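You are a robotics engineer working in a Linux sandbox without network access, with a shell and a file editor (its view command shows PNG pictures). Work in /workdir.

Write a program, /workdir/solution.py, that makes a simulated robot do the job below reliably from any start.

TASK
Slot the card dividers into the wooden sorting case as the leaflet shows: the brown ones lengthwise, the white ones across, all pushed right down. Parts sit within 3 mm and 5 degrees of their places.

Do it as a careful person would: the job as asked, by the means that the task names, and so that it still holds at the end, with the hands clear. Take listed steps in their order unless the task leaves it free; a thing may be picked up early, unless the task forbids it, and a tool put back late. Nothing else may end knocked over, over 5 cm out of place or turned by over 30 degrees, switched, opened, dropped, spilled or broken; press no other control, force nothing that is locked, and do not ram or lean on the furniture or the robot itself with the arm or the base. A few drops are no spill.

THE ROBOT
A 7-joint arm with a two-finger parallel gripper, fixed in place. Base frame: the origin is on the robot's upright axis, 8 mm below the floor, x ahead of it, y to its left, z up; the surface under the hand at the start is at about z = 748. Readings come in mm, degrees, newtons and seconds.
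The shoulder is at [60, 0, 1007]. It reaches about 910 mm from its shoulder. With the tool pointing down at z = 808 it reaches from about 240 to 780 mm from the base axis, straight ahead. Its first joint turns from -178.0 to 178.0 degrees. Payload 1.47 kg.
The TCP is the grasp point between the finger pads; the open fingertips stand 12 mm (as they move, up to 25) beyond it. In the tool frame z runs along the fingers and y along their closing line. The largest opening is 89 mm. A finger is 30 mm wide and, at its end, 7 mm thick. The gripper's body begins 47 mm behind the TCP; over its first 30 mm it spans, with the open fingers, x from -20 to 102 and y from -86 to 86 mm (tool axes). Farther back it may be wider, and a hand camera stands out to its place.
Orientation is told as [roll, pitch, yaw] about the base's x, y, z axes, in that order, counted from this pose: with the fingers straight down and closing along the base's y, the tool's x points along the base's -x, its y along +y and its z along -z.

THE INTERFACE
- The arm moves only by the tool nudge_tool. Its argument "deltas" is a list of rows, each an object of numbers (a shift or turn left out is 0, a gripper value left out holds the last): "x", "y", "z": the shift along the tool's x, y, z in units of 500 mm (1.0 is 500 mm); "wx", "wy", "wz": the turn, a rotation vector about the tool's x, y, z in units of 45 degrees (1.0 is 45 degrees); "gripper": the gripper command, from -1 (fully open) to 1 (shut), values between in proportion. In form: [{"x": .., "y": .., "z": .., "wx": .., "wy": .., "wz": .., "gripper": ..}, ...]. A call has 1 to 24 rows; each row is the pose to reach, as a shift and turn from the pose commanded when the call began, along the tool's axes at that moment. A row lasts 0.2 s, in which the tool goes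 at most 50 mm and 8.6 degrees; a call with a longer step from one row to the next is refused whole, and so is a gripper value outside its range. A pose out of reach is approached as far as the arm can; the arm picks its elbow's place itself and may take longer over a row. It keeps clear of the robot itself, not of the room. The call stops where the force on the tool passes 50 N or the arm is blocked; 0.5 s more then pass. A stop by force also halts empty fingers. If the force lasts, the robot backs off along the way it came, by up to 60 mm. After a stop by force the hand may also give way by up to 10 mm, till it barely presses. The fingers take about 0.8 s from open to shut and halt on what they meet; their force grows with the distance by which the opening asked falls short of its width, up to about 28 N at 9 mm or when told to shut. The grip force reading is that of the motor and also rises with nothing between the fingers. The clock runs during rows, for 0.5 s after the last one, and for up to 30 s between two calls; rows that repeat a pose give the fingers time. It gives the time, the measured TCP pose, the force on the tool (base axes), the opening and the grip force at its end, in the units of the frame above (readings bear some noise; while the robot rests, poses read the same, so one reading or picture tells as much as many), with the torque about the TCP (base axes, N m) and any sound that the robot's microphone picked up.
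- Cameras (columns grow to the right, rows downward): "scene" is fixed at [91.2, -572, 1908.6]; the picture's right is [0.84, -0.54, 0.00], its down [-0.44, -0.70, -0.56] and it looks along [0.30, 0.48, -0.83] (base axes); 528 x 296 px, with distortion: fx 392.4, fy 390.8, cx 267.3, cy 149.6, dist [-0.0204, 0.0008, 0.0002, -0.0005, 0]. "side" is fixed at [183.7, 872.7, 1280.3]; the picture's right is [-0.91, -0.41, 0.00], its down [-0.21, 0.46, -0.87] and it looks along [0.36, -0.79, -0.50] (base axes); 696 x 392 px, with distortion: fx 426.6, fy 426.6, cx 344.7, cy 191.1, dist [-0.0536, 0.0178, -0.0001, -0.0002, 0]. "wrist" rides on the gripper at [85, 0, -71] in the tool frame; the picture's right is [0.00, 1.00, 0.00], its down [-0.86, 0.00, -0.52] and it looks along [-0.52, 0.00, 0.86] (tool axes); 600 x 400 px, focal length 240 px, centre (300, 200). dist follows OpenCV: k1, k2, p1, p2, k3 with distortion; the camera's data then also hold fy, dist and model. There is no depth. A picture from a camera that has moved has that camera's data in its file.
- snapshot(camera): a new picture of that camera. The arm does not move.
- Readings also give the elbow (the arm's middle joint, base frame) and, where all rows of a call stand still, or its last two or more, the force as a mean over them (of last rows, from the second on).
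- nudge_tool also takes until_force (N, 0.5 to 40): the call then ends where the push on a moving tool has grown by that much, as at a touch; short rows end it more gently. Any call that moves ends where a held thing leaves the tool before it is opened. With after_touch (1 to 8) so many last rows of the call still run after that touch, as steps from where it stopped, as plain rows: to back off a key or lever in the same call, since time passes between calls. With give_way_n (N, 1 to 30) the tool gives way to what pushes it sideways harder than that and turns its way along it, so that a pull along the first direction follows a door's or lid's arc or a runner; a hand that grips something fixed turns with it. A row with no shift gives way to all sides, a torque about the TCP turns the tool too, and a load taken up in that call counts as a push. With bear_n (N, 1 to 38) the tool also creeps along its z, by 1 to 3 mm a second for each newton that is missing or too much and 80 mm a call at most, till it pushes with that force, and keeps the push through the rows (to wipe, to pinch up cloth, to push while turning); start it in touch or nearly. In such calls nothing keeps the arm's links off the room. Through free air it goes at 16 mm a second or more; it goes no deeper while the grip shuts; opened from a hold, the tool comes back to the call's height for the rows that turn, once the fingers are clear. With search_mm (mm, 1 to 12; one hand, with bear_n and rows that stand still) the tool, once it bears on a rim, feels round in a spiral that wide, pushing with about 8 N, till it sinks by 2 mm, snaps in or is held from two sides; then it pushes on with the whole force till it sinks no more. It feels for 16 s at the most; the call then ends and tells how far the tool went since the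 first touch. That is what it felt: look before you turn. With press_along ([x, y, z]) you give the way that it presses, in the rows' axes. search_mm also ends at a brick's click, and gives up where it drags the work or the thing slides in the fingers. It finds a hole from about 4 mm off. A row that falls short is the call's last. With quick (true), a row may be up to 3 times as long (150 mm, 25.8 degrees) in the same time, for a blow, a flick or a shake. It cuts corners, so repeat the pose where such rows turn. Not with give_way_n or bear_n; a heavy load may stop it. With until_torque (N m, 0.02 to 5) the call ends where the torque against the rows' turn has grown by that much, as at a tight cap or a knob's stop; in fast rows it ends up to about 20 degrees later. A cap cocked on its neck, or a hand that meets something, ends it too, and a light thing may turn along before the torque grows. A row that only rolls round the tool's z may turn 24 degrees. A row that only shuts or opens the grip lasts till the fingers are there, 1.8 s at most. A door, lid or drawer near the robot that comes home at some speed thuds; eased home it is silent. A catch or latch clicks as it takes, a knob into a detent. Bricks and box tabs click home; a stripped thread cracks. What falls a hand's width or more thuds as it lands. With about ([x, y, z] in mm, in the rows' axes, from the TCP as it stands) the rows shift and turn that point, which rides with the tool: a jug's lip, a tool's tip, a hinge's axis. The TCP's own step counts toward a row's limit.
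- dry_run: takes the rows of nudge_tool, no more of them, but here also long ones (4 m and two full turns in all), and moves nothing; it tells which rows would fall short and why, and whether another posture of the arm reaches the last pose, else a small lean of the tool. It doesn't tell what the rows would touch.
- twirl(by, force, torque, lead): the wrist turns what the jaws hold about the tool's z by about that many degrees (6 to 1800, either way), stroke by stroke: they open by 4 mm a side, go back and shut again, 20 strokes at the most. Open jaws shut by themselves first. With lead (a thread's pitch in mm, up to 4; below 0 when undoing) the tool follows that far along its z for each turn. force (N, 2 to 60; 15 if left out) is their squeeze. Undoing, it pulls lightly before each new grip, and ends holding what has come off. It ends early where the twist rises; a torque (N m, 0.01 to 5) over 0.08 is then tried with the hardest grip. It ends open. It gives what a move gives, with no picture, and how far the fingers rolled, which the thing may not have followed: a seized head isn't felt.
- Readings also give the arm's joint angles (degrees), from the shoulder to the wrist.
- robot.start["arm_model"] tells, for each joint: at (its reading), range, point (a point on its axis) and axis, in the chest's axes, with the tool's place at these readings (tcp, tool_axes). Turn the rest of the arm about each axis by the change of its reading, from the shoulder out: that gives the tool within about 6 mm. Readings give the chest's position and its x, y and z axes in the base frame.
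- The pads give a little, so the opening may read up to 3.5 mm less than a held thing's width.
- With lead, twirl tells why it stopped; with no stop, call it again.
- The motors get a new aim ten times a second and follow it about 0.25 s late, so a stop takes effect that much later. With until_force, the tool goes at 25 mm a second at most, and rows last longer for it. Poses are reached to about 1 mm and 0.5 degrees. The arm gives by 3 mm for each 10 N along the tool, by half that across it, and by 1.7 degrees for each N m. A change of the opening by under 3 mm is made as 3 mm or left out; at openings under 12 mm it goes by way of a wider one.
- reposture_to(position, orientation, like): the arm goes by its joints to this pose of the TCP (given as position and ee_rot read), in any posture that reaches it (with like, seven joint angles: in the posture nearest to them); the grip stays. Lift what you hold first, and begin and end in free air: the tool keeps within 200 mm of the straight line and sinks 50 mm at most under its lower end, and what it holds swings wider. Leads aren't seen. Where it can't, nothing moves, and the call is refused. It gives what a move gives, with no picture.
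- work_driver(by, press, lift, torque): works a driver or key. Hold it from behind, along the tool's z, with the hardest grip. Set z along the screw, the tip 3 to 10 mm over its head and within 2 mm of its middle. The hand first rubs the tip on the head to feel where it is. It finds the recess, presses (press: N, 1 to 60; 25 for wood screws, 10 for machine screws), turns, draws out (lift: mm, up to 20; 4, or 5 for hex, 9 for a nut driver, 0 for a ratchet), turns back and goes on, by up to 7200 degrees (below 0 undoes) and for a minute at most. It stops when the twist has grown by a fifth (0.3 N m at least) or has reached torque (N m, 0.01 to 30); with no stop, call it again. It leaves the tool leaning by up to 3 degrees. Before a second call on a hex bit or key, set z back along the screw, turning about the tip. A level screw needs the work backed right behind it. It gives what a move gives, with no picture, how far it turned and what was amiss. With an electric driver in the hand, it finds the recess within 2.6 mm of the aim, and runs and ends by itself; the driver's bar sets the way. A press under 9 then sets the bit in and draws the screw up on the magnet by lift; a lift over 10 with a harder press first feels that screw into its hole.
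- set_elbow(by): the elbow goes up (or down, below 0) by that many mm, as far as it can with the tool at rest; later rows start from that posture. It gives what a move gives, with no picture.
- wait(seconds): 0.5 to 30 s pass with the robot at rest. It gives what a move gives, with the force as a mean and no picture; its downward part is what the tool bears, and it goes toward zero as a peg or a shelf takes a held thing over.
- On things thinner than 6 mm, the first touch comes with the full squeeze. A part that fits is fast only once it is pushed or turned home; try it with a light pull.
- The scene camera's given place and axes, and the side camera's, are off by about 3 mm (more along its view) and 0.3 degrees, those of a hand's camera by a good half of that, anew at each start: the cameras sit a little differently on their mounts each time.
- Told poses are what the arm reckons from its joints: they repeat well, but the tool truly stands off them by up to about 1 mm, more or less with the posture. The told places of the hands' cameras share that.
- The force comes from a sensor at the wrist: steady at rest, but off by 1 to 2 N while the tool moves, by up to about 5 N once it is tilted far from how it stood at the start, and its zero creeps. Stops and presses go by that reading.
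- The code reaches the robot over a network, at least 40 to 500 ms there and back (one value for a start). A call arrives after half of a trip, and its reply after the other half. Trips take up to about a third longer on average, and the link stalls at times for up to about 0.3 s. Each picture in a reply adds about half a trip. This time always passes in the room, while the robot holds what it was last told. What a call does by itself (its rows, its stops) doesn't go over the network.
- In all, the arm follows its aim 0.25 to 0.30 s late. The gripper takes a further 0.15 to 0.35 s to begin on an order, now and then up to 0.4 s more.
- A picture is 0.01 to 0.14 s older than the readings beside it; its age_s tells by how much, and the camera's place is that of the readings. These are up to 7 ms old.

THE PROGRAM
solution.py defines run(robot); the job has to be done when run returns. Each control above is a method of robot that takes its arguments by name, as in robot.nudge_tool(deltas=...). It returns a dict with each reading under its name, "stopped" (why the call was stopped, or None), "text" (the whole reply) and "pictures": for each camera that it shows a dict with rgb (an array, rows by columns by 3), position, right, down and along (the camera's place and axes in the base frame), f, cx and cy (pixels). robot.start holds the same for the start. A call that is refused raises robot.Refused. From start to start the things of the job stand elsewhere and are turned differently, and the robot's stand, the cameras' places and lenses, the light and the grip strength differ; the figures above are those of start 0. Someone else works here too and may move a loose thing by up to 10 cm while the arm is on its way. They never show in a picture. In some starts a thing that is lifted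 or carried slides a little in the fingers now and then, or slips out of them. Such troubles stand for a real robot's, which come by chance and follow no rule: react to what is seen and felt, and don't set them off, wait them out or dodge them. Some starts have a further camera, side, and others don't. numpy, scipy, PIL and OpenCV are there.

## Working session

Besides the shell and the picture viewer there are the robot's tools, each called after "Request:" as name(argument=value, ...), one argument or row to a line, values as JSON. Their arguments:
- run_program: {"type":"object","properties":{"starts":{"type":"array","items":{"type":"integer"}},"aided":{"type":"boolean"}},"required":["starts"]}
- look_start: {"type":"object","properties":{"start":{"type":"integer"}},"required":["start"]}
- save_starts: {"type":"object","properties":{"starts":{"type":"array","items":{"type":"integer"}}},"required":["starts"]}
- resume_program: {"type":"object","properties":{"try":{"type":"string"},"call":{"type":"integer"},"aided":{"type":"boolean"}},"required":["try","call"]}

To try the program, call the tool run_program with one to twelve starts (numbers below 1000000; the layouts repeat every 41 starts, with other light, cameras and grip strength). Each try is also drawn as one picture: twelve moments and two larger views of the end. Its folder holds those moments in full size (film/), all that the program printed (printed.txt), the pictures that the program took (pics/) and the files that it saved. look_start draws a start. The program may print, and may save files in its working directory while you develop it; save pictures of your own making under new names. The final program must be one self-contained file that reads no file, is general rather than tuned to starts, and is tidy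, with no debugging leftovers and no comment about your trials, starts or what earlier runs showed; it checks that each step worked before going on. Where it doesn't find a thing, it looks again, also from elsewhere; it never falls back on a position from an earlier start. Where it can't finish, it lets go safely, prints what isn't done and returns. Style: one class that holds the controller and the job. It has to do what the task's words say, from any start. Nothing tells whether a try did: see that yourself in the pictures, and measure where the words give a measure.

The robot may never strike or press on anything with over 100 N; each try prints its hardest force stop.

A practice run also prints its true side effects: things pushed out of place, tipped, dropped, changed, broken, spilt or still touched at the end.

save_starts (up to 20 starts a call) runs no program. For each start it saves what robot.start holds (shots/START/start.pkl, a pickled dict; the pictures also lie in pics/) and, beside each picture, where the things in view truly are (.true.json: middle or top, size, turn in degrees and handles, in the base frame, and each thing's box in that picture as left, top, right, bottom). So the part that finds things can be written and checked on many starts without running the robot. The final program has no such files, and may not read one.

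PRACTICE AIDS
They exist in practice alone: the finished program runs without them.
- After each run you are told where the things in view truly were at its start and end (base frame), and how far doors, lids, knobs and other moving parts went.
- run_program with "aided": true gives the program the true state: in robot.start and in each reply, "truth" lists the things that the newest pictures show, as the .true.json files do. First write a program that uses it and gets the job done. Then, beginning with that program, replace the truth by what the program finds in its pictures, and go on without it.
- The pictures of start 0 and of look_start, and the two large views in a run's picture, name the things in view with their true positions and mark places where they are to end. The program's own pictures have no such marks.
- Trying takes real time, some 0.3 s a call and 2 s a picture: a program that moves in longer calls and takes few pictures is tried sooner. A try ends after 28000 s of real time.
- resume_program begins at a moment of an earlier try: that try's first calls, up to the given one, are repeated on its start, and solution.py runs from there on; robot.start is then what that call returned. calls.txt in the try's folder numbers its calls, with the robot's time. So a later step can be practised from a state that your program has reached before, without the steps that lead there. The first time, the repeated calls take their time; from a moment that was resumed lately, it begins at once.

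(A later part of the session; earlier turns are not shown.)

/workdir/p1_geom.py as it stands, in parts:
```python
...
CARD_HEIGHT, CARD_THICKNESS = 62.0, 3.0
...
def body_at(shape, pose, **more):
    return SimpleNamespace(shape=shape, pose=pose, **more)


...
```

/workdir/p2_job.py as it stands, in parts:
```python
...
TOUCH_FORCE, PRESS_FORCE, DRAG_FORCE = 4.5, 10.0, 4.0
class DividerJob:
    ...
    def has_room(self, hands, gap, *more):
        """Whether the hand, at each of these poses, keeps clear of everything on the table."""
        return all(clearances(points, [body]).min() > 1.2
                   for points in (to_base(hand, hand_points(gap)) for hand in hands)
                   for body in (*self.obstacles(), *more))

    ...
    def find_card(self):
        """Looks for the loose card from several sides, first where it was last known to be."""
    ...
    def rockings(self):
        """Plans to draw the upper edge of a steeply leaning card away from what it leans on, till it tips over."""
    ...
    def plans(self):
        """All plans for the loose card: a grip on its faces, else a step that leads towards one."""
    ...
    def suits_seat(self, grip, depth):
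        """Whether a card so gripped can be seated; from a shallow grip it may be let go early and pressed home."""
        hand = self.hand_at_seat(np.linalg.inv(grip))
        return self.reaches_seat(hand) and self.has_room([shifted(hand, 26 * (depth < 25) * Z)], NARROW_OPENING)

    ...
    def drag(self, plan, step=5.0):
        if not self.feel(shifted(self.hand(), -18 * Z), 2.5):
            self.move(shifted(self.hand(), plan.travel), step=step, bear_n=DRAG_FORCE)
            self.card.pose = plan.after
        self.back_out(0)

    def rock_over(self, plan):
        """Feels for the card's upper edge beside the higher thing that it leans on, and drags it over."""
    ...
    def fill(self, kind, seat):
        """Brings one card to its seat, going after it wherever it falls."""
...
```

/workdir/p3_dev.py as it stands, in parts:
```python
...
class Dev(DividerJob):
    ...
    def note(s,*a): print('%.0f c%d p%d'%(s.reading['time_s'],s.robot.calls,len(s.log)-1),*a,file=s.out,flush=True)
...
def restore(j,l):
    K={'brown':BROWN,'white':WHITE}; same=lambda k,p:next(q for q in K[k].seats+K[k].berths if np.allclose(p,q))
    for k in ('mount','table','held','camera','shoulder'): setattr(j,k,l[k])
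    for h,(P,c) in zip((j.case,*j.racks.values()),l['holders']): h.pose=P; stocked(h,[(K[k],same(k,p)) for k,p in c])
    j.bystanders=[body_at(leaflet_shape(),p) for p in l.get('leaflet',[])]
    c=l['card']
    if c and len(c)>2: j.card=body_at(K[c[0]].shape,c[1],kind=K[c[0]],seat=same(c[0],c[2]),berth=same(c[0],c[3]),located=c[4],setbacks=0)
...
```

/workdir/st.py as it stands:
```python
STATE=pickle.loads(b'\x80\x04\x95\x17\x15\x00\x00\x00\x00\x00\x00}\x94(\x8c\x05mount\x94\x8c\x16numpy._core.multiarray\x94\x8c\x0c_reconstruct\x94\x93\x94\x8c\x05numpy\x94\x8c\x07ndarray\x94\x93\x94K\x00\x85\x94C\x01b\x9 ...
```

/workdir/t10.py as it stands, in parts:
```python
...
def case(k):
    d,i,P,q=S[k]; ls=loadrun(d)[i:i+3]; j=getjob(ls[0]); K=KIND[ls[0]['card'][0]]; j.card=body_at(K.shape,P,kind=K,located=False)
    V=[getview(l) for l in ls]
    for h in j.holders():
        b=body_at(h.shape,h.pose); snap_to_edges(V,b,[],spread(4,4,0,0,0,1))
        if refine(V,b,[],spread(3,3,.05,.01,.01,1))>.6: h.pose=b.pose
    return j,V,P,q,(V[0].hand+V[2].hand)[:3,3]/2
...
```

```bash
cd /workdir && sed -n 300,621p p2_job.py; cat p3_dev.py; cat x2.py; cat x4.py; cat res.sh; cat build.sh; cat rep.py
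```

```text
            spot = spots.pop(0)
            views = self.look_round(pose_of(spot[:3, 3], yaw=heading(spot[:3, 0]) + 45), 25) + views[:3]
            for holder in (self.case, rack):
                score, pose = self.search(holder, views[:3], holder.pose[:3, 3], 130)
                if score > (0.5 if np.linalg.norm((pose - holder.pose)[:3, 3]) < 10 else 0.68):
                    holder.pose = same_way_round(pose, holder.pose)
            score, pose = self.search_card(views)
            if score > 0.5 and np.linalg.norm((pose - spot)[:2, 3]) > 75:
                spots.insert(0, pose)
            elif score > 0.58:
                unmoved = np.linalg.norm((pose - card.lay_at)[:3, 3]) < 4
                card.pose, card.located, card.setbacks = pose, True, card.setbacks + 1 if unmoved else 0
                return
        raise RuntimeError(f"a {card.kind.name} divider fell and is nowhere to be seen")

    def card_is_in_seat(self):
        """Whether the loose card stands in its slots, though perhaps not right down."""
        seat = self.case.pose @ self.card.seat
        return (np.abs(twist_between(seat, same_way_round(self.card.pose, seat))) < spread(3, 3, 28, 10, 10, 3)).all()

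    # ------------------------------------------------------------ planning
    # A plan holds an opening and the way, a list of poses, along which the hand feels in from above.

    def face_grips(self, pose, depths, action=None):
        """Plans to take a card at this pose by its faces at the top edge, the safest first.

        Where it lies too flat for the hand, the fingers pinch it aslant and tip it up on its bottom edge.
        """
        half, kind = CARD_HEIGHT / 2, self.card.kind
        for depth, tip, card in product(depths, (0, 12, 25, 35, 45, 55), self.both_ways(pose)):
            lean = np.degrees(np.arctan2(card[2, 1], card[2, 2]))
            if not -6 <= abs(lean) - tip <= 58 or tip and depth > 25:
                continue
            halfway, raised = (card @ pose_of(-half * Z, roll=-np.sign(lean) * angle) @ pose_of(half * Z)
                               for angle in (tip / 2, tip))
            if tip and min(self.card_clearances(stage).min() for stage in (halfway, raised)) < -1:
                continue
            slant = np.cos(np.radians(tip))
            gap = max(NARROW_OPENING, round((depth * np.sin(np.radians(tip)) + CARD_THICKNESS) / slant + 6))
            lowering = to_base(card, (half - depth / 2 / slant) * Z) - to_base(raised, (half - depth / 2) * Z)
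            for offset, tilt in product(kind.offsets, (0, 12, 25, -20)):
                grip = pose_of((offset, 0, half - depth), pitch=tilt) @ pose_of(fingertip(gap) * Z)
                hand = shifted(raised @ grip, lowering)
                entry = hand @ pose_of((depth + 8) * Z)
                approach = [hand, hand @ pose_of(depth / 2 * Z), entry, shifted(entry, 15 * Z)]
                if (self.reachable(hand) and self.reachable(entry)
                        and self.has_room(approach, gap, body_at(kind.shape, pose))
                        and self.has_room([raised @ grip], CARD_THICKNESS) and self.suits_seat(grip, depth)):
                    yield SimpleNamespace(gap=gap, way=[entry, hand], after=raised, travel=-lowering, action=action)

    def edge_holds(self, pose, farthest):
        """Plans to lift a card that lies about flat, with no room under it, lightly by its long edges."""
        gap = CARD_HEIGHT + 6
        for offset, roll in product((x for x in self.card.kind.offsets if abs(x) <= farthest), (0, 8, -8)):
            for spot in self.both_ways(pose @ pose_of(offset * X, roll=roll - 90 * np.sign(pose[2, 1]))):
                hand = spot @ pose_of((fingertip(gap) + 1.5 + CARD_HEIGHT / 2 * np.radians(abs(roll))) * Z)
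                if hand[2, 2] > 0.6 and self.reachable(hand) and self.has_room([hand], gap):
                    yield SimpleNamespace(gap=gap, way=[hand @ pose_of(10 * Z)], action=self.lift_by_edges)

    def slides(self):
        """Plans to slide the loose card along what it rests on, the shortest first.

        The fingertips press on the middle of a card that lies flat, and push at the end of one that leans.
        """
        pose, kind = self.card.pose, self.card.kind
        flat = abs(pose[2, 1]) > 0.95
        ground = np.concatenate([to_base(body.pose, body.shape.middle) for body in self.holders() + self.bystanders])
        least = min(self.card_clearances(pose).min(), 0) - 0.5
        for distance, turn in product((15, 30, 45, 60, 80, 100, 125, 150), range(0, 360, 90 if flat else 180)):
            frame = pose_of(pose[:3, 3], yaw=heading(pose[:3, 0]) + turn)
            steps = np.outer(range(distance + 5, -1, -5), frame[:3, 0])
            after = shifted(pose, steps[1])
            resting = to_base(after, kind.points)[self.card_clearances(after) < 3.5]
            if (min(inside_hull(ground, after[:3, 3]), inside_hull(resting, after[:3, 3])) < 5
                    or any(self.card_clearances(shifted(pose, step)).min() < least for step in steps)):
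                continue
            for side, yaw in product((0, 8, -8), (90, -90, 0, 180) if flat else (90, -90)):
                spot = (0, side, 8) if flat else (-kind.length / 2 - 18, side, -4)
                hand = frame @ pose_of(spot + fingertip(0) * Z, yaw=yaw)
                hands = [shifted(hand, step) for step in steps]
                if all(map(self.reachable, hands)) and self.has_room(hands, 0):
                    yield SimpleNamespace(gap=0, way=[hand], after=after, action=self.drag if flat else self.push,
                                          travel=(distance + (2 if flat else 10)) * frame[:3, 0])
                    break

    def rockings(self):
        """Plans to draw the upper edge of a steeply leaning card away from what it leans on, till it tips over."""
        pose = self.card.pose
        up = pose[:3, 2] * np.sign(pose[2, 2])
        away = -unit(up * (1, 1, 0))
        for offset, yaw in product((0, 40, -40), (90, -90)):
            crest = to_base(pose, offset * X) + CARD_HEIGHT / 2 * up
            hand = pose_of(crest + 6 * away + (fingertip(0) + 12) * Z, yaw=heading(away) + yaw)
            if 0.72 < up[2] < 0.998 and self.reachable(hand) and self.has_room([hand], 0):
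                yield SimpleNamespace(gap=0, way=[hand], after=pose, action=self.rock_over,
                                      travel=10 * away - CARD_HEIGHT * up * (1, 1, 0))

    def plans(self):
        """All plans for the loose card: a grip on its faces, else a step that leads towards one."""
        pose = self.card.pose
        yield from self.face_grips(pose, GRIP_DEPTHS, self.lift_by_faces)
        slides = list(self.slides())
        yield from (plan for plan in slides if any(self.face_grips(plan.after, [14])))
        yield from self.face_grips(pose, [5], self.lift_by_faces)
        yield from self.face_grips(pose @ pose_of(roll=180), (14, 8, 5), self.turn_over)
        yield from self.rockings()
        for farthest in (50, 120):
            yield from self.edge_holds(pose, farthest)
            yield from (plan for plan in slides if any(self.edge_holds(plan.after, farthest - 10)))
        yield from reversed(slides)

    def reaches_seat(self, hand):
        plain = self.at_height(self.case.pose @ self.card.seat, HOVER_HEIGHT)
        return self.reachable(hand, max(REACH, self.stretch(plain) + 2))

    def suits_seat(self, grip, depth):
        """Whether a card so gripped can be seated; from a shallow grip it may be let go early and pressed home."""
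        hand = self.hand_at_seat(np.linalg.inv(grip))
        return self.reaches_seat(hand) and self.has_room([shifted(hand, 26 * (depth < 25) * Z)], NARROW_OPENING)

    def hand_at_seat(self, held):
        """The hand's pose with a card, held like this, in its seat."""
        hands = [seat @ np.linalg.inv(held) for seat in self.both_ways(self.case.pose @ self.card.seat)]
        return next(filter(self.reaches_seat, hands), hands[0])

    def arm_can_follow(self, plan):
        """Asks the robot whether its arm can take the plan's way; a wide turn of the hand is made beforehand."""
        aims = [self.aim_of(hand) for hand in [self.at_height(plan.way[0], HOVER_HEIGHT)] + plan.way]
        if abs(aims[0][5] - self.aim[5]) > 90:
            self.hover(pose_of(aims[0][:3], yaw=aims[0][5]))
        return "short by" not in self.robot.dry_run(deltas=self.rows(aims))["text"]

    # ------------------------------------------------------------ taking a card

    def choose_card(self, kind, seat):
        """Makes the card of this kind that stands nearest to the case the one in work, after a close look."""
        rack = self.racks[kind.name]
        berth = min((rack.cards[0][1], rack.cards[-1][1]),
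                    key=lambda place: np.linalg.norm((rack.pose @ place - self.case.pose)[:3, 3]))
        for _ in range(3):
            self.hover(self.both_ways(rack.pose @ berth)[0], HOVER_HEIGHT, 45)
            if self.track(rack, self.look()):
                break
        stocked(rack, [card for card in rack.cards if card[1] is not berth])
        self.card = body_at(kind.shape, rack.pose @ berth, kind=kind, seat=seat, berth=berth, located=True, setbacks=0)

    def tackle_card(self):
        """Carries out the best plan for the loose card, or a later one where tries have left it as it lay."""
        plans = list(islice(filter(self.arm_can_follow, self.plans()), 1 + 4 * self.card.setbacks ** 2))
        if not plans:
            raise RuntimeError(f"a {self.card.kind.name} divider lies where the fingers can't get at it")
        plan = plans[-1]
        self.note_plan(plan)
        self.card.lay_at = self.card.pose
        self.hover(plan.way[0], max(HOVER_HEIGHT, plan.way[0][2, 3] - self.table + 30), plan.gap)
        self.set_opening(plan.gap)
        if all(map(self.feel, plan.way)):
            plan.action(plan)
        else:
            self.back_out(plan.gap)

    def back_out(self, opening):
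        """Sets the opening and draws the hand back along its fingers."""
        self.set_opening(opening)
        self.held = None
        self.move(self.hand() @ pose_of(58 * Z), step=15)

    def lift_by_faces(self, plan):
        self.set_opening(0)
        if np.linalg.norm(plan.travel) > 1:
            self.move(shifted(self.hand(), plan.travel), step=5)
            self.set_opening(0)
        if not 1.2 < self.reading["finger_gap"] < 5:
            self.back_out(plan.gap)
            return
        self.held = np.linalg.inv(self.hand()) @ plan.after
        self.held[1, 3] = 0
        self.card.located, self.card.setbacks = False, -1
        self.rise(max(CARRY_HEIGHT, self.aim[2] - self.table + 105))

    def turn_over(self, plan):
        """Lifts a card that shows only its bottom edge, and lays it down so that its top edge can be taken."""
        self.lift_by_faces(plan)
        if self.held is not None:
            self.lay_on_case(self.held @ pose_of(roll=180), 40, 45)

    def lift_by_edges(self, plan):
        """Closes the fingers just far enough to carry the card, and moves it to where its faces can be taken."""
        self.feel(plan.way[0] @ pose_of(-14 * Z), 2.5)
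        self.move(self.hand() @ pose_of((fingertip(CARD_HEIGHT) - fingertip(plan.gap)) * Z))
        self.set_opening(CARD_HEIGHT - 1)
        self.lay_on_case(np.linalg.inv(self.hand()) @ self.card.pose, 0, plan.gap + 4)

    def lay_on_case(self, held, slope, opening):
        """Sets the card down across the case, on its top edge and sloping this much, so that it comes to lie flat."""
        top = (CASE_FLOOR + CARD_HEIGHT if self.case.cards else CASE_RIM) + CARD_THICKNESS / 2
        half = CARD_HEIGHT / 2
        self.rise(CARRY_HEIGHT)
        for x, yaw, roll in product((122, -122, 0, 60, -60), (90, -90), (90, -90)):
            flat = self.case.pose @ pose_of((x, 0, top), roll=roll, yaw=yaw)
            hand = flat @ pose_of(half * Z, roll=np.sign(roll) * slope) @ pose_of(-half * Z) @ np.linalg.inv(held)
            if (self.reachable(hand) and self.has_room([shifted(hand, 6 * Z)], opening)
                    and any(self.face_grips(flat, [14])) and self.arm_can_follow(SimpleNamespace(way=[hand]))):
                self.hover(hand)
                self.feel(shifted(hand, -18 * Z), 4.0)
                self.back_out(opening)
                self.card.pose = flat
                return
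        raise RuntimeError("there is no place to lay a fallen divider down")

    def push(self, plan):
        self.feel(shifted(self.hand(), plan.travel))
        self.move(shifted(self.hand(), -3 * unit(plan.travel)))
        self.back_out(0)
        self.card.pose = plan.after

    def drag(self, plan, step=5.0):
        if not self.feel(shifted(self.hand(), -18 * Z), 2.5):
            self.move(shifted(self.hand(), plan.travel), step=step, bear_n=DRAG_FORCE)
            self.card.pose = plan.after
        self.back_out(0)

    def rock_over(self, plan):
        """Feels for the card's upper edge beside the higher thing that it leans on, and drags it over."""
        hand = plan.way[0]
        for _ in range(3):
            self.feel(shifted(hand, -20 * Z), 2.5)
            on_card = self.reading["position"][2] < hand[2, 3] - 9
            hand = shifted(hand, 0 if on_card else 1.2 * unit(plan.travel))
            self.move(hand)
            if on_card:
                break
        self.drag(plan, 2.5)

    # ------------------------------------------------------------ seating a card

    def insert(self):
        """Carries the held card to its seat, lowers it until it bottoms and lets go. True where it is right down."""
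        for _ in range(5):
            if self.held is not None:
                self.hover(self.hand_at_seat(self.held))
            if self.held is None:
                return False
            short = self.lower_card() if self.track(self.case, self.look()) else None
            if short is not None:
                self.back_out(NARROW_OPENING)
                return abs(short) < 1.5 or self.press_card()
        raise RuntimeError(f"a {self.card.kind.name} divider won't go into its slots")

    def lower_card(self):
        """Feels the card down into its slots. Gives how far above its seat it stopped; None if it isn't in them."""
        for along, across in ((0, 0), (1.2, 0), (-1.2, 0), (0, 1.5), (0, -1.5), (2.5, 0), (-2.5, 0), (4, 0), (-4, 0)):
            if self.held is None:
                break
            goal = shifted(self.hand_at_seat(self.held), (self.case.pose @ self.card.seat)[:3, :2] @ (along, across))
            if along or across:
                self.move(shifted(self.hand(), 8 * Z))
                self.move(self.at_height(goal, self.aim[2] - self.table))
            else:
                self.feel(shifted(goal, (CARD_HEIGHT + 8) * Z))
            self.feel(shifted(goal, -9 * Z), 3.3)
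            short = self.reading["position"][2] - goal[2, 3]
            self.note('insert', along, across, round(short, 1))
            if short < 30:
                return short
        return None

    def press_card(self):
        """Presses on the middle of the card's top edge. True where that is then as low as it should be."""
        top = self.both_ways(self.case.pose @ self.card.seat)[0] @ pose_of(CARD_HEIGHT / 2 * Z, yaw=30)
        return abs(self.touch(top, PRESS_FORCE)) < 2

    def card_shows_in_seat(self):
        """Looks at the seat from one side."""
        card = self.card
        aside = 60 * unit((self.case.pose @ (card.kind.seats[-1] - card.kind.seats[0]))[:3, 3])
        self.hover(shifted(self.both_ways(self.case.pose @ card.seat)[0], aside), opening=45)
        view = self.look()
        card.pose, card.located = self.case.pose @ card.seat, True
        return (self.track(self.case, view)
                and refine([view], card, [self.case], spread(0.7, 0.5, 0.3, 1, 0.1, 0.2)) > 0.55)

    def fill(self, kind, seat):
        """Brings one card to its seat, going after it wherever it falls."""
        self.choose_card(kind, seat)
        for _ in range(14):
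            self.tackle_card()
            if self.insert() and self.card_shows_in_seat():
                break
            self.find_card()
            if self.card_is_in_seat() and self.press_card():
                break
        else:
            raise RuntimeError(f"a {kind.name} divider could not be brought to its place")
        stocked(self.case, self.case.cards + [(kind, seat)])
        self.card = None

    def leave(self):
        """Stands a card that is still held back in its rack, and takes the hand clear."""
        if self.held is not None:
            berth = self.racks[self.card.kind.name].pose @ self.card.berth
            hand = self.both_ways(berth)[0] @ np.linalg.inv(self.held)
            self.hover(hand)
            self.feel(hand)
            self.back_out(NARROW_OPENING)
        self.rise(OVERVIEW_HEIGHT)

    def run(self):
        try:
            self.survey()
            for kind in (BROWN, WHITE):
                for seat in kind.seats:
                    self.fill(kind, seat)
        except (RuntimeError, self.robot.Refused) as reason:
            brown, white = (len(kind.seats) - sum(seated is kind for seated, _ in self.case.cards)
                            for kind in (BROWN, WHITE))
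            print(f"Not done: {brown} brown and {white} white dividers are not in the case, as {reason}.")
        self.leave()


def run(robot):
    DividerJob(robot).run()


# ================= DEV HARNESS =================
import pickle, time, traceback
np.set_printoptions(suppress=True, linewidth=200, precision=2)
def ps(P): return np.r_[P[:3,3],Rotation.from_matrix(P[:3,:3]).as_euler('xyz',degrees=True)].round(1)
class Spy:
    def __init__(s, robot): s.r=robot; s.start=robot.start; s.Refused=robot.Refused; s.truth=robot.start.get('truth'); s.n=0; s.calls=0
    def __getattr__(s, name):
        f=getattr(s.r,name)
        def g(**kw):
            r=f(**kw); s.calls+=1
            if name=='snapshot': s.truth=r.get('truth'); s.n+=1
            elif r.get('stopped') and ('until_force' not in kw or 'left the' in r['stopped']) or 'out of reach' in r['text']: s.job.note('  >>',str(r.get('stopped'))[11:45],'REACH' if 'out of reach' in r['text'] else '',r.get('position'),r.get('ee_rot'))
            return r
        return g
class Dev(DividerJob):
    def __init__(s, robot):
        s.log=[]; s.out=open('dev.txt','w'); r=Spy(robot); r.job=s; super().__init__(r)
    def note(s,*a): print('%.0f c%d p%d'%(s.reading['time_s'],s.robot.calls,len(s.log)-1),*a,file=s.out,flush=True)
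    def state(s):
        return dict(mount=s.mount,table=s.table,held=None if s.held is None else s.held.copy(),card=s.card and (s.card.kind.name,s.card.pose,s.card.seat,s.card.berth,s.card.located),leaflet=[b.pose for b in s.bystanders],aim=s.aim.copy(),
                    holders=[(h.pose,[(k.name,p) for k,p in h.cards]) for h in (s.case,*s.racks.values())],camera=s.camera,shoulder=s.shoulder)
    def look(s):
        import sys
        st=s.state(); v=super().look()
        s.log.append(dict(st,tag=sys._getframe(1).f_code.co_name,n=s.robot.n,truth=s.robot.truth,gap=s.reading['finger_gap'],hand=v.hand,calls=s.robot.calls))
        pickle.dump(s.log,open('log.pkl','wb'))
        if s.held is not None and s.robot.truth:
            c=(v.hand@s.held)[:3,3]; t=min(s.robot.truth,key=lambda t:np.linalg.norm(t['centre']-c))
            s.note('held',ps(s.held),'true',to_local(v.hand,t['centre']).round(1),t.get('tilt'))
        elif s.held is not None: s.note('held',ps(s.held))
        return v
    def search(s,holder,views,*a,**k):
        t0=time.process_time(); r=super().search(holder,views,*a,**k)
        s.note('search',holder.name,len(views),round(r[0],2),'' if r[1] is None else ps(r[1]) if holder.pose is None else ps(np.linalg.inv(holder.pose)@r[1]),'%.1fs'%(time.process_time()-t0)); return r
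    def note_plan(s,p):
        g=np.linalg.inv(s.card.pose)@p.way[-1]
        s.note('plan',p.action.__name__,p.gap,'hand',ps(np.linalg.inv(s.both_ways(p.after)[0])@p.way[-1]) if 'faces' in p.action.__name__ or 'turn' in p.action.__name__ else ps(g),to_local(s.card.pose,s.card.pose[:3,3]+p.travel).round() if p.gap==0 else '')
    def touch(s,*a):
        r=super().touch(*a); s.note('touch',round(r,1)); return r
    def search_card(s,views):
        t0=time.process_time(); r=super().search_card(views); e=''
        if s.robot.truth:
            t=min(s.robot.truth,key=lambda t:np.linalg.norm(t['centre']-r[1][:3,3])); e=to_local(r[1],t['centre']).round()
        s.note('CARD',s.card.kind.name,round(r[0],2),ps(shifted(r[1],-s.table*Z)).round(),'err',e,'%.0fs'%(time.process_time()-t0)); return r
    def card_shows_in_seat(s):
        r=super().card_shows_in_seat()
        if not r: s.note('NOTSHOWN')
        return r
    def arm_can_follow(s,p):
        r=super().arm_can_follow(p)
        if not r: s.nofollow=getattr(s,'nofollow',0)+1
        return r
def restore(j,l):
    K={'brown':BROWN,'white':WHITE}; same=lambda k,p:next(q for q in K[k].seats+K[k].berths if np.allclose(p,q))
    for k in ('mount','table','held','camera','shoulder'): setattr(j,k,l[k])
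    for h,(P,c) in zip((j.case,*j.racks.values()),l['holders']): h.pose=P; stocked(h,[(K[k],same(k,p)) for k,p in c])
    j.bystanders=[body_at(leaflet_shape(),p) for p in l.get('leaflet',[])]
    c=l['card']
    if c and len(c)>2: j.card=body_at(K[c[0]].shape,c[1],kind=K[c[0]],seat=same(c[0],c[2]),berth=same(c[0],c[3]),located=c[4],setbacks=0)
def run(robot,cls=None):
    j=(cls or Dev)(robot)
    try: j.run()
    except Exception: j.note(traceback.format_exc()); print('CRASH')
    j.note('END',len(j.case.cards),'leaflet',len(j.bystanders),'nofollow',getattr(j,'nofollow',0))
class Dropper(Dev):
    P1,P2,LO,HI=.75,.1,6,17
    left=None; last=None
    def lift_by_faces(s,plan):
        if not hasattr(s,'rng'): s.rng=np.random.default_rng(int(abs(s.robot.start['position'][1]*10))+1)
        first=s.last is not s.card; s.last=s.card
        s.left=int(s.rng.integers(s.LO,s.HI)) if s.rng.random()<(s.P1 if first else s.P2) else None
        super().lift_by_faces(plan)
    def send(s,aims,opening=None,**o):
        if s.held is None or s.left is None or opening is not None: return super().send(aims,opening,**o)
        if s.left>=len(aims): s.left-=len(aims); return super().send(aims,opening,**o)
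        k,s.left=s.left,None; aims=aims[:k+4]; rows=s.rows(aims)
        for r in rows[k:]: r['gripper']=1-2*13/89
        s.robot.nudge_tool(deltas=rows,**o); s.aim=np.array(aims[-1]); s.note('DROP')
        super().send([s.aim],0); return False
_run=run
def run(robot): _run(robot,Dropper)
def run(robot):
    j=Dev(robot); restore(j,STATE); c=j.card; c.lay_at=np.eye(4)
    def choose(kind,seat): j.find_card()
    j.choose_card=choose
    try: j.fill(c.kind,c.seat)
    except Exception: j.note(traceback.format_exc()[-400:])
    j.note('END',len(j.case.cards),'nofollow',getattr(j,'nofollow',0))
#!/bin/bash
# res.sh RUN PIC extra.py : builds a solution that restores the job state logged at that picture (as STATE); prints the call number
cd /workdir; python3 - <<P > st.py
import pickle,sys
l=pickle.load(open('runs/$1/log.pkl','rb'))[$2]; print('call',l['calls'],file=sys.stderr); print('STATE=pickle.loads(%r)'%pickle.dumps(l))
P
./build.sh "st.py $3"
#!/bin/bash
cd /workdir; if [ "$1" = final ]; then cat p1_geom.py p2_job.py > solution.py; else cat p1_geom.py p2_job.py p3_dev.py $1 > solution.py; fi; python3 -c "import solution"
import sys,glob,re,numpy as np
for d in sorted(sum([glob.glob('runs/'+a+'*') for a in sys.argv[1:]],[])):
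    L=open(d+'/dev.txt').read().split('\n'); o=[]; lo=1
    for l in L:
        w=l.split()
        if len(w)<4: 
            if l: o.append(l)
            continue
        if w[3]=='search':
            m=re.search(r' (\d+) (\d\.\d+)',l); n,q=int(m[1]),float(m[2])
            if n==1: lo=min(lo,q)
            a=np.array(re.findall(r'\[(.*?)\]',l+'[0]')[0].split(),float)
            if w[2] not in('p2','p5') and (q<(.7 if n==1 else .5) or np.abs(a[:2]).max()>4): o.append(l)
        elif w[3]=='insert':
            if w[4] not in('0','1.2','-1.2') or w[5]!='0': o.append(l)
        elif w[3]=='held':
            a=[np.array(x.split(),float) for x in re.findall(r'\[(.*?)\]',l)]
            if len(a)>1 and (np.abs(a[0][:3]-a[1])>(2.5,2.5,4)).any() or len(a)>1 and w[-1] not in '012': o.append(l)
        elif w[3]=='plan':
            a=np.array(re.findall(r'\[(.*?)\]',l)[0].split(),float)
            if w[4]!='lift_by_faces' or a[2]>9 or abs(a[0])>15: o.append(l)
        elif w[3]=='touch':
            if abs(float(w[4]))>1.4: o.append(l)
        elif w[3]!='.': o.append(l)
    t=' | '.join(re.sub(' +',' ',' '.join(x.split()[1 if 'DROP' in x or '>>' in x or len(x.split())<4 or x[0]==' ' else 3:])) for x in o)
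    t=re.sub(r'(\d)\.(?=[ \]])',r'\1',t).replace('[ ','[').replace(' ]',']').replace('-0 ','0 ').replace('-0]','0]').replace('plan ','').replace('lift_by_','').replace(' hand','')
    t=re.sub(r' err \[-?[012] -?[012] -?[012]\]','',t); t=re.sub(r' \ds','',t); t=re.sub(r'CARD (\w)\w+ (\S+) \[\S+ \S+ (\S+ \S+ \S+) \S+\]',r'\1 \2 [\3]',t)
    print(d[5:],'low',lo,re.sub(r'\| (c\d+ p\d+ (DROP|>>))',r'\n \1',t))
```

Request:
resume_program(
  try="014_start27",
  call=76,
  aided=true,
)

```text
start 27: the program ran to its end; ended at 663 s after 251 calls; force stops 0; side effects: none; picture: runs/017_start27/film.png
truly, at the start (base frame, mm): wooden sorting case middle [321.0, 457.0, 762.0], turned -125.0 degrees; long divider middle [91.0, 681.0, 776.0], turned 45.0 degrees; long divider middle [120.0, 653.0, 776.0], turned 45.0 degrees; long divider middle [148.0, 624.0, 776.0], turned 45.0 degrees; long divider middle [176.0, 596.0, 776.0], turned 45.0 degrees; short divider middle [492.0, 294.0, 776.0], turned 47.0 degrees; short divider middle [520.0, 268.0, 776.0], turned 47.0 degrees; short divider middle [548.0, 243.0, 776.0], turned 47.0 degrees; short divider middle [576.0, 217.0, 776.0], turned 47.0 degrees; short divider middle [603.0, 191.0, 776.0], turned 47.0 degrees; short divider middle [631.0, 165.0, 776.0], turned 47.0 degrees; long divider rack middle [134.0, 639.0, 751.0], turned -45.0 degrees
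truly, at the end (base frame, mm): wooden sorting case middle [416.0, 385.0, 762.0], turned -125.0 degrees; long divider middle [91.0, 682.0, 776.0], turned 45.0 degrees; long divider middle [119.0, 653.0, 776.0], turned 45.0 degrees; long divider middle [375.0, 415.0, 774.0], turned 55.0 degrees; long divider middle [367.0, 420.0, 774.0], turned 55.0 degrees; short divider middle [506.0, 280.0, 776.0], turned 54.0 degrees; short divider middle [537.0, 258.0, 776.0], turned 54.0 degrees; short divider middle [567.0, 235.0, 776.0], turned 54.0 degrees; short divider middle [598.0, 213.0, 776.0], turned 54.0 degrees; short divider middle [629.0, 191.0, 776.0], turned 54.0 degrees; short divider middle [659.0, 168.0, 776.0], turned 54.0 degrees; short divider rack middle [583.0, 224.0, 751.0], turned -36.0 degrees; divider leaflet middle [633.0, 622.0, 870.0], turned -59.0 degrees; long divider rack middle [133.0, 639.0, 751.0], turned -45.0 degrees
```

```bash
cd /workdir && cat runs/017_start27/dev.txt | cut -c1-170; python3 rep.py 014_start27
```

```text
161 c10 p2 search case 3 0.77 [ 0.1 -0.1  0.1 -0.1 -0.   0. ] 1.7s
161 c10 p2 search brown rack 3 0.88 [ 0.2 -0.1  0.   0.  -0.  -0.2] 0.7s
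161 c10 p2 CARD brown 0.84 [283. 483.  35. -24.  -0.  55.] err [-0.  0. -1.] 5s
174 c12 p2 plan lift_by_faces 14.0 hand [ -0.  -24.3  41.9   0.    0.   -0. ] 
208 c32 p5 search case 3 0.82 [ -0.6 -24.5  -0.2   0.1   0.    0. ] 1.7s
208 c32 p5 search brown rack 3 0.89 [-0.   0.1 -0.1  0.  -0.  -0. ] 0.9s
208 c32 p5 CARD brown 0.81 [300. 471.  36. -13.  -0.  55.] err [-0. -0.  0.] 5s
220 c34 p5 plan rock_over 0 hand [   0.   -14.1   64.6  -13.2    0.  -180. ] [  0. -24.  -6.]
250 c53 p8 search case 3 0.78 [-0.  -0.2  0.1 -0.   0.  -0. ] 1.7s
250 c53 p8 search brown rack 3 0.89 [ 0.1 -0.1  0.   0.  -0.  -0. ] 0.7s
250 c53 p8 CARD brown 0.82 [304. 468.  34. -25.   0.  55.] err [-1.  0. -0.] 4s
262 c55 p8 plan lift_by_faces 14.0 hand [  0.  -24.3  41.9   0.    0.   -0. ] 
296 c75 p11 search case 3 0.81 [ -1.2 -24.5   0.   -0.   -0.   -0. ] 1.6s
296 c75 p11 search brown rack 3 0.88 [-0.1  0.1  0.   0.  -0.   0.1] 0.8s
296 c75 p11 CARD brown 0.75 [ 318.  456.   42.   17.   -0. -125.] err [ 0.  0. -6.] 4s
308 c77 p11 plan lift_by_faces 14.0 hand [ 80.  -11.4  40.3  -0.    0.    0. ] 
342 c97 p14 search case 3 0.8 [  0.7 -10.4  -0.1   0.    0.    0.7] 1.7s
342 c97 p14 search brown rack 3 0.88 [ 0.1  0.  -0.1 -0.   0.  -0.1] 0.7s
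342 c97 p14 CARD brown 0.86 [ 328.  450.   36.   12.   -0. -124.] err [ 0.  0. -1.] 5s
354 c99 p14 plan rock_over 0 hand [  0.   13.1  65.  -11.5   0.   -0.1] [ 0. 22. -4.]
383 c118 p17 search case 3 0.8 [ 0.  -0.1  0.  -0.   0.  -0. ] 1.6s
383 c118 p17 search brown rack 3 0.87 [ 0. -0. -0.  0. -0. -0.] 0.6s
383 c118 p17 CARD brown 0.65 [ 329.  449.   35.   18.    0. -125.] err [ 1.  2. -2.] 5s
396 c124 p17 plan lift_by_faces 14.0 hand [ 20.  -12.4  49.3  -0.    0.   -0. ] 
431 c144 p20 search case 3 0.8 [ -1.1 -13.9  -0.1   0.    0.   -0.1] 1.7s
431 c144 p20 search brown rack 3 0.88 [-0.1  0.  -0.   0.   0.  -0. ] 0.6s
431 c144 p20 CARD brown 0.28 [ 356.  430.   55.   84.   -0. -125.] err [ -0. -21.  17.] 5s
453 c154 p23 search case 3 0.83 [ 0.   0.4 -0.1 -0.   0.   0. ] 1.6s
453 c154 p23 search brown rack 3 0.88 [0.  0.2 0.2 0.  0.  0. ] 1.3s
453 c154 p23 CARD brown 0.83 [340. 441.  36. -15.   0.  55.] err [ 0. -0.  0.] 9s
479 c164 p26 search case 3 0.8 [ 0.1 -0.4  0.1  0.   0.   0. ] 1.8s
479 c164 p26 search brown rack 3 0.88 [ 0.3 -0.3 -0.1  0.   0.   0. ] 0.7s
479 c164 p26 CARD brown 0.86 [340. 441.  36. -15.  -0.  55.] err [ 0. -0. -0.] 8s
495 c166 p26 plan rock_over 0 hand [   0.   -14.9   64.3  -14.7    0.  -180. ] [  0. -25.  -7.]
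524 c185 p29 search case 3 0.76 [-0.1 -0.1  0.2 -0.   0.  -0. ] 1.8s
524 c185 p29 search brown rack 3 0.89 [-0.2  0.  -0.1  0.   0.  -0. ] 0.6s
524 c185 p29 CARD brown 0.85 [ 343.  438.   34.   28.    0. -125.] err [-0. -1. -1.] 5s
537 c187 p29 plan lift_by_faces 14.0 hand [ -0.  -24.3  41.9   0.    0.   -0. ] 
572 c207 p32 search case 3 0.81 [ -1.9 -23.8  -0.1  -0.   -0.   -0.5] 1.7s
572 c207 p32 search brown rack 3 0.88 [ 0.1 -0.1  0.1  0.  -0.  -0. ] 0.6s
572 c207 p32 CARD brown 0.86 [358. 427.  37. -13.   0.  55.] err [-1. -0. -1.] 5s
584 c209 p32 plan rock_over 0 hand [ -0.  -13.7  64.8 -12.6   0.  179.9] [ -0. -23.  -5.]
614 c228 p35 search case 3 0.77 [-0.2 -0.   0.1 -0.   0.  -0. ] 1.8s
614 c228 p35 search brown rack 3 0.88 [-0.1 -0.2 -0.   0.   0.  -0. ] 0.6s
614 c228 p35 CARD brown 0.79 [361. 424.  34. -26.  -0.  55.] err [-0.  0. -0.] 5s
626 c230 p35 plan lift_by_faces 20 hand [  0.  -21.1  27.9  -0.    0.    0. ] 
662 c251 p38 search case 3 0.81 [ -0.5 -23.1  -0.    0.   -0.   -0.1] 1.6s
662 c251 p38 search brown rack 3 0.88 [ 0.2  0.2 -0.2  0.  -0.   0. ] 0.8s
662 c251 p38 CARD brown 0.86 [375. 415.  37.  -0.  -0.  55.] err [ 0.  0. -1.] 5s
662 c251 p38 le "solution.py", line 1343, in run
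    try: j.fill(c.kind,c.seat)
         ~~~~~~^^^^^^^^^^^^^^^
  File "solution.py", line 1236, in fill
    self.tackle_card()
    ~~~~~~~~~~~~~~~~^^
  File "solution.py", line 1100, in tackle_card
    raise RuntimeError(f"a {self.card.kind.name} divider lies where the fingers can't get at it")
RuntimeError: a brown divider lies where the fingers can't get at it

662 c251 p38 END 1 nofollow 0
014_start27 low 0.87 c40 p7 DROP | b 0.85 [57 -1 -6] 
 c71 p11 DROP | b 0.3 [-34 -36 0] err [-117 156 185] | b 0.63 [24 143 0] err [77 -138 -120] | b 0.39 [46 4 1] err [-1 53 -26] | b 0.79 [35 -24 0] | b 0.31 [-26 -35 0] err [-26 157 172] | b 0.22 [-21 143 -2] err [17 -154 -158] | b 0.32 [41 2 0] err [-2 19 -18] | b 0.7 [41 -26 0] err [-4 1 -7] | b 0.36 [-23 -36 0] err [-69 155 171] | b 0.27 [-24 -152 0] err [231 272 -217] | b 0.81 [34 -24 0] | b 0.84 [35 -24 0] | END 1 leaflet 1 nofollow 0
```

View /workdir/runs/017_start27/film.png

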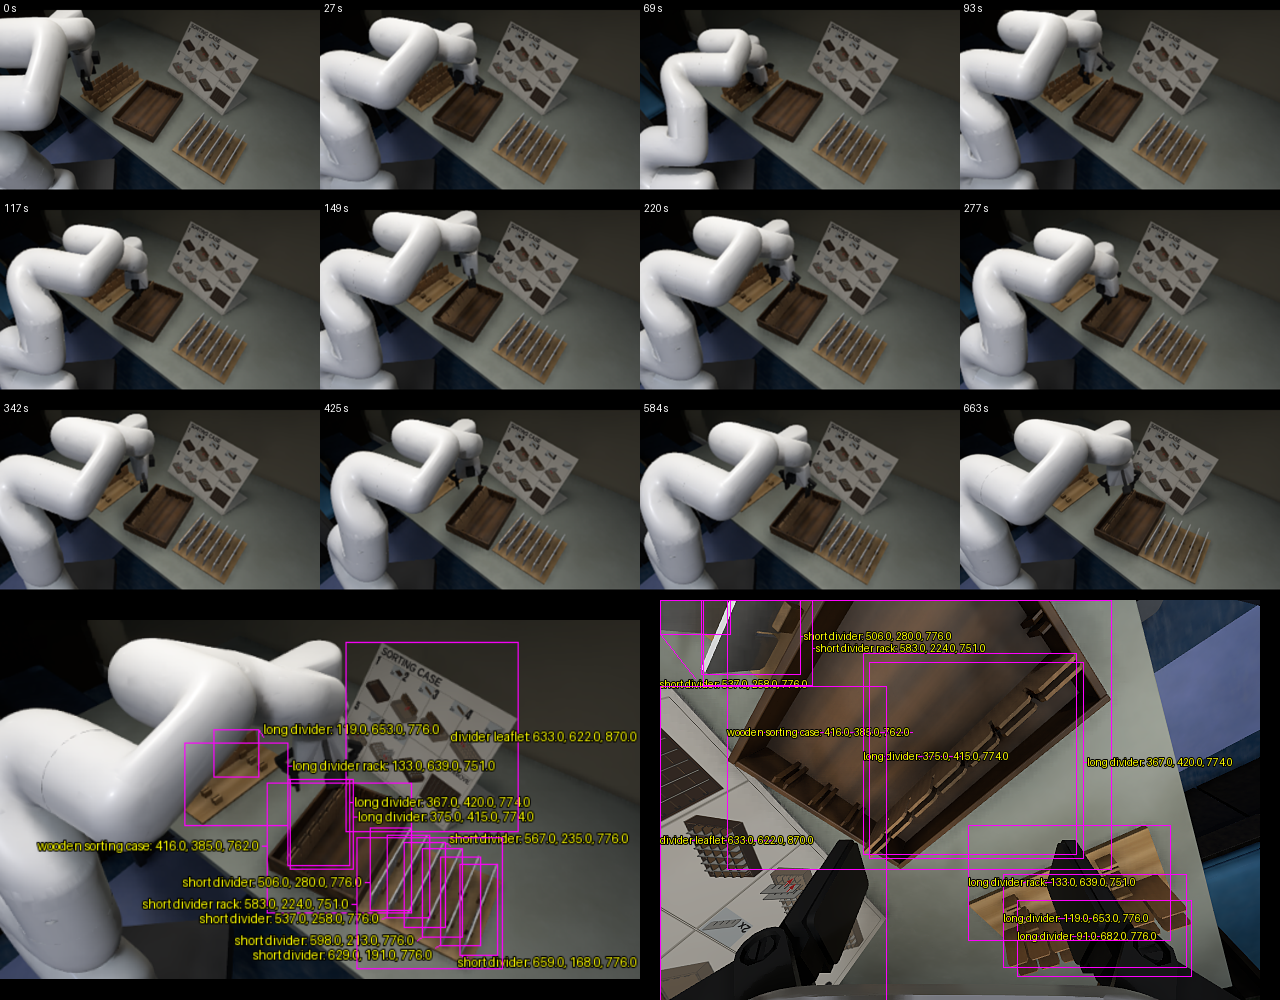

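```bash
cd /workdir && sed -n 88,112p runs/017_start27/calls.txt | cut -c1-200; python3 - <<'P'
import re
s=open('p2_job.py').read()
s=s.replace("""                        and self.has_room([raised @ grip], CARD_THICKNESS) and self.suits_seat(grip, depth)):""","""                        and self.has_room([hand], gap // 2) and self.has_room([hand, raised @ grip], CARD_THICKNESS)
                        and self.suits_seat(grip, depth)):""")
s=s.replace("""        self.card = body_at(kind.shape, rack.pose @ berth, kind=kind, seat=seat, berth=berth, located=True, setbacks=0)
""","""        self.card = body_at(kind.shape, rack.pose @ berth, kind=kind, seat=seat, berth=berth,
                            located=True, lay_at=rack.pose @ berth, setbacks=0)
""")
open('p2_job.py','w').write(s)
P
cat t9.py cov.py
```

```text
88 173.8 s dry_run
89 175.5 s nudge_tool
90 176.6 s nudge_tool
91 179.1 s nudge_tool
92 180.8 s nudge_tool
93 186.6 s nudge_tool
94 188.7 s nudge_tool
95 189.7 s nudge_tool
96 191.2 s nudge_tool
97 192.8 s nudge_tool
98 194.1 s nudge_tool
99 196.1 s nudge_tool
100 197.2 s nudge_tool
101 197.5 s snapshot
102 200.9 s nudge_tool
103 202.0 s nudge_tool
104 202.3 s snapshot
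105 203.5 s nudge_tool
106 206.8 s nudge_tool
107 207.8 s nudge_tool
108 208.2 s snapshot
109 220.5 s nudge_tool
110 220.8 s dry_run
111 222.5 s nudge_tool
112 223.5 s nudge_tool
from drops import *
for n in ('slide',):
    if not hasattr(DividerJob,n):
        exec(f'def {n}(s): pass'); setattr(DividerJob,n,eval(n))
def setup(s,n,R):
    j,kind,A,seat=world(s,n); j.bystanders=[j.leaflet]; j.card=body_at(kind.shape,A if R is None else R,kind=kind,seat=seat,located=True); return j
if __name__=='__main__':
    D=pickle.load(open('drops.pkl','rb')); k=int(sys.argv[1]); out=[]
    for i,(s,n,R,lab) in list(enumerate(D))[k::2]:
        j=setup(s,n,R); t0=time.time(); p=next(j.plans(),None); t=time.time()-t0
        r='NONE' if not p else dict(lift_by_faces='grip',drag='slid',push='slid').get(p.action.__name__,p.action.__name__)
        if r=='slid': r+='G' if any(j.face_grips(p.after,[14])) else 'E' if any(j.edge_holds(p.after,120)) else 'NONE'
        out.append((i,lab,r,t))
    pickle.dump(out,open(f'cov{k}.pkl','wb'))
import pickle,numpy as np
from collections import Counter
o=sum([pickle.load(open(f'cov{k}.pkl','rb')) for k in (0,1)],[])
print(Counter(r[2] for r in o),np.percentile([r[3] for r in o],[50,90,100]))
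for lab,c in Counter(r[1] for r in o).most_common():
    C=Counter(r[2] for r in o if r[1]==lab)
    if c-C['grip']>1 or 'NONE' in str(C): print(lab,dict(C),[r[0] for r in o if r[1]==lab and 'NONE' in r[2]][:4])
```

```bash
cd /workdir && cat > x4.py <<'P'
def run(robot):
    j=Dev(robot); restore(j,STATE); c=j.card; c.lay_at=np.eye(4)
    def choose(kind,seat): j.find_card()
    j.choose_card=choose
    t=j.tackle_card; n=[0]
    def tackle():
        n[0]+=1
        if n[0]>5: raise RuntimeError('enough')
        t()
    j.tackle_card=tackle
    sd=j.send
    def send(aims,opening=None,**o):
        r=sd(aims,opening,**o); R=j.reading
        j.note('.',list(o),opening,r,(np.array(R['position'])-j.table*Z).round(1),np.array(R['force']).round(1),R['finger_gap']); return r
    j.send=send
    try: j.fill(c.kind,c.seat)
    except Exception as e: j.note(repr(e) if isinstance(e,RuntimeError) else traceback.format_exc()[-400:])
    j.note('END',len(j.case.cards),'nofollow',getattr(j,'nofollow',0))
P
./res.sh 014_start27 12 x4.py; (python3 t9.py 0 & python3 t9.py 1; wait; python3 cov.py)
```

```text
Counter({'grip': 288, 'turn_over': 35, 'slidG': 35, 'slidE': 23, 'lift_by_edges': 14, 'slidNONE': 4, 'NONE': 1}) [0.25457132 2.07549248 5.48500538]
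flat rack {'grip': 40, 'slidG': 8} []
flat casecards {'grip': 25, 'turn_over': 3, 'slidG': 15} []
lean table+case+rack {'grip': 17, 'slidG': 4, 'NONE': 1, 'slidNONE': 1} [192, 57]
flat case {'grip': 15, 'turn_over': 5, 'slidG': 1} []
under table+rack {'slidE': 3, 'turn_over': 10, 'lift_by_edges': 7, 'grip': 1} []
lean table+case {'grip': 6, 'slidG': 5} []
flat table {'slidE': 7, 'lift_by_edges': 3, 'slidNONE': 1} [45]
flat table+rack {'slidE': 4, 'grip': 1, 'lift_by_edges': 3, 'slidNONE': 2} [207, 247]
lean case+rack {'grip': 6, 'slidG': 2} []
flat table+case+rack {'slidE': 6, 'turn_over': 1} []
under table+case+rack {'turn_over': 2, 'slidE': 3} []
invert table+rack {'turn_over': 4} []call 76
```

Request:
resume_program(
  try="014_start27",
  call=76,
  aided=true,
)

```text
start 27: the program ran to its end; ended at 405 s after 133 calls; force stops 0; side effects: none; picture: runs/018_start27/film.png
truly, at the start (base frame, mm): wooden sorting case middle [321.0, 457.0, 762.0], turned -125.0 degrees; long divider middle [91.0, 681.0, 776.0], turned 45.0 degrees; long divider middle [120.0, 653.0, 776.0], turned 45.0 degrees; long divider middle [148.0, 624.0, 776.0], turned 45.0 degrees; long divider middle [176.0, 596.0, 776.0], turned 45.0 degrees; short divider middle [492.0, 294.0, 776.0], turned 47.0 degrees; short divider middle [520.0, 268.0, 776.0], turned 47.0 degrees; short divider middle [548.0, 243.0, 776.0], turned 47.0 degrees; short divider middle [576.0, 217.0, 776.0], turned 47.0 degrees; short divider middle [603.0, 191.0, 776.0], turned 47.0 degrees; short divider middle [631.0, 165.0, 776.0], turned 47.0 degrees; long divider rack middle [134.0, 639.0, 751.0], turned -45.0 degrees
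truly, at the end (base frame, mm): wooden sorting case middle [319.0, 458.0, 762.0], turned -125.0 degrees; long divider middle [91.0, 682.0, 776.0], turned 45.0 degrees; long divider middle [119.0, 653.0, 776.0], turned 45.0 degrees; long divider middle [283.0, 483.0, 771.0], turned 55.0 degrees; long divider middle [270.0, 494.0, 774.0], turned 55.0 degrees; short divider middle [492.0, 294.0, 776.0], turned 47.0 degrees; short divider middle [520.0, 268.0, 776.0], turned 47.0 degrees; short divider middle [548.0, 243.0, 776.0], turned 47.0 degrees; short divider middle [576.0, 217.0, 776.0], turned 47.0 degrees; short divider middle [603.0, 191.0, 776.0], turned 47.0 degrees; short divider middle [631.0, 165.0, 776.0], turned 47.0 degrees; long divider rack middle [133.0, 639.0, 751.0], turned -45.0 degrees; divider leaflet middle [633.0, 622.0, 870.0], turned -59.0 degrees; short divider rack middle [562.0, 230.0, 751.0], turned -43.0 degrees
```

```bash
cd /workdir && grep -A14 "plan" runs/018_start27/dev.txt | head -34| cut -c1-150; grep -E "CARD|plan|Runt" runs/018_start27/dev.txt
```

```text
175 c12 p2 plan rock_over 0 hand [   0.1  -20.1   61.4  -23.9    0.  -179.8] [  0. -32. -14.]
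177 c13 p2 . [] 0 True [277.8 487.4 134.4] [-0.1  0.1 -0.1] 0.0
178 c14 p2 . [] 0 True [277.8 487.3 134.4] [-0.1  0.  -0.3] 0.0
180 c15 p2 . ['until_force'] None True [277.4 486.7  99. ] [0.2 0.1 0. ] 0.0
183 c16 p2 . ['until_force'] None False [278.9 487.1  84.1] [ 1.3 -0.8  0.6] 0.0
184 c17 p2 . [] None True [276.8 487.1  98.9] [ 0.   0.2 -0.3] 0.0
187 c18 p2 . ['until_force'] None False [276.7 487.   85.7] [ 0.8 -0.3  0.4] 0.0
191 c19 p2 . ['bear_n'] None True [304.8 466.5  65.8] [ 0.   0.2 -0.1] 0.0
192 c20 p2 . [] 0 True [304.7 466.9  66.2] [-0.1  0.2 -0.1] 0.0
193 c21 p2 . [] None True [305.2 467.1 123.4] [-0.2 -0.2 -0.1] 0.0
194 c22 p2 . [] None True [305.3 466.8 134.7] [ 0.   0.3 -0.1] 0.0
196 c23 p2 . [] None True [305.5 467.1 200.2] [ 0.2  0.1 -0.3] 0.0
198 c24 p2 . [] 89.0 True [308.4 488.2 200.4] [ 0.1  0.2 -0.2] 88.8
199 c25 p2 . [] None True [308.4 488.3 200.4] [ 0.2  0.1 -0.2] 88.8
202 c27 p3 . [] 89.0 True [277.9 507.6 169.9] [-0.1 -0.1 -0.6] 88.8
--
224 c37 p5 plan rock_over 0 hand [ -40.   -22.5   59.7  -28.7    0.  -179.9] [  0. -35. -19.]
226 c38 p5 . [] 0 True [254.3 454.5 135.3] [ 0.2  0.1 -0.4] 0.0
227 c39 p5 . [] 0 True [254.4 454.8 134.9] [ 0.2  0.  -0.4] 0.0
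230 c40 p5 . ['until_force'] None True [254.2 454.6  95.9] [ 0.   0.1 -0.2] 0.0
232 c41 p5 . ['until_force'] None False [254.8 454.1  84.6] [ 0.4 -0.6  0.4] 0.0
233 c42 p5 . [] None True [253.1 454.4  96.5] [ 0.1  0.  -0.4] 0.0
236 c43 p5 . ['until_force'] None False [254.3 454.4  85.1] [ 1.6 -0.8  0.1] 0.0
240 c44 p5 . ['bear_n'] None True [286.2 432.4  63.5] [ 0.   0.  -0.4] 0.0
241 c45 p5 . [] 0 True [286.1 432.4  63.4] [ 0.   0.3 -0.3] 0.0
242 c46 p5 . [] None True [286.8 432.2 121. ] [ 0.   0.1 -0.8] 0.0
244 c47 p5 . [] None True [286.5 431.8 135.2] [-0.1  0.  -0.4] 0.0
245 c48 p5 . [] None True [286.  431.6 199.9] [-0.1  0.  -0.6] 0.0
247 c49 p5 . [] 89.0 True [309.  487.4 200.1] [ 0.2 -0.1 -0.3] 88.8
248 c50 p5 . [] None True [309.  487.1 200. ] [ 0.   0.2 -0.4] 88.8
252 c52 p6 . [] 89.0 True [280.3 506.7 169.4] [-0.1  0.1 -0.2] 88.8
--
272 c62 p8 plan rock_over 0 hand [-40.1  22.5  59.6 -28.7   0.    0.2] [ -0.  35. -19.]
275 c63 p8 . [] 0 True [300.3 520.  134.7] [-0.2  0.  -0.5] 0.0
161 c10 p2 CARD brown 0.84 [283. 483.  35. -24.  -0.  55.] err [-0.  0. -1.] 5s
175 c12 p2 plan rock_over 0 hand [   0.1  -20.1   61.4  -23.9    0.  -179.8] [  0. -32. -14.]
209 c33 p5 CARD brown 0.86 [285. 482.  34. -29.  -0.  55.] err [-0. -0. -1.] 5s
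224 c37 p5 plan rock_over 0 hand [ -40.   -22.5   59.7  -28.7    0.  -179.9] [  0. -35. -19.]
259 c58 p8 CARD brown 0.86 [ 284.  482.   34.   29.    0. -125.] err [ 1. -0. -0.] 5s
272 c62 p8 plan rock_over 0 hand [-40.1  22.5  59.6 -28.7   0.    0.2] [ -0.  35. -19.]
307 c83 p11 CARD brown 0.84 [ 284.  483.   34.   28.    0. -125.] err [-0. -0. -1.] 5s
321 c87 p11 plan rock_over 0 hand [-40.   22.4  59.8 -28.5   0.    0.1] [ -0.  35. -19.]
356 c108 p14 CARD brown 0.85 [283. 483.  34. -28.  -0.  55.] err [-0.  1. -1.] 5s
369 c112 p14 plan rock_over 0 hand [ -40.   -22.4   59.7  -28.5    0.  -179.9] [  0. -35. -19.]
404 c133 p17 CARD brown 0.85 [ 283.  483.   34.   29.    0. -125.] err [ 0. -1. -1.] 5s
404 c133 p17 RuntimeError('enough')
```

```bash
cd /workdir && python3 - <<'P'
s=open('p2_job.py').read()
a=s.index("    def rockings(self):"); b=s.index("    def plans(self):"); s=s[:a]+s[b:]
a=s.index("    def rock_over(self, plan):"); b=s.index("    # ------------------------------------------------------------ seating a card"); s=s[:a]+s[b:]
s=s.replace("        yield from self.rockings()\n","")
s=s.replace("def drag(self, plan, step=5.0):","def drag(self, plan):").replace("step=step, bear_n=DRAG_FORCE","step=5, bear_n=DRAG_FORCE")
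open('p2_job.py','w').write(s)
P
./res.sh 014_start26 30 x4.py
```

```text
call 213
```

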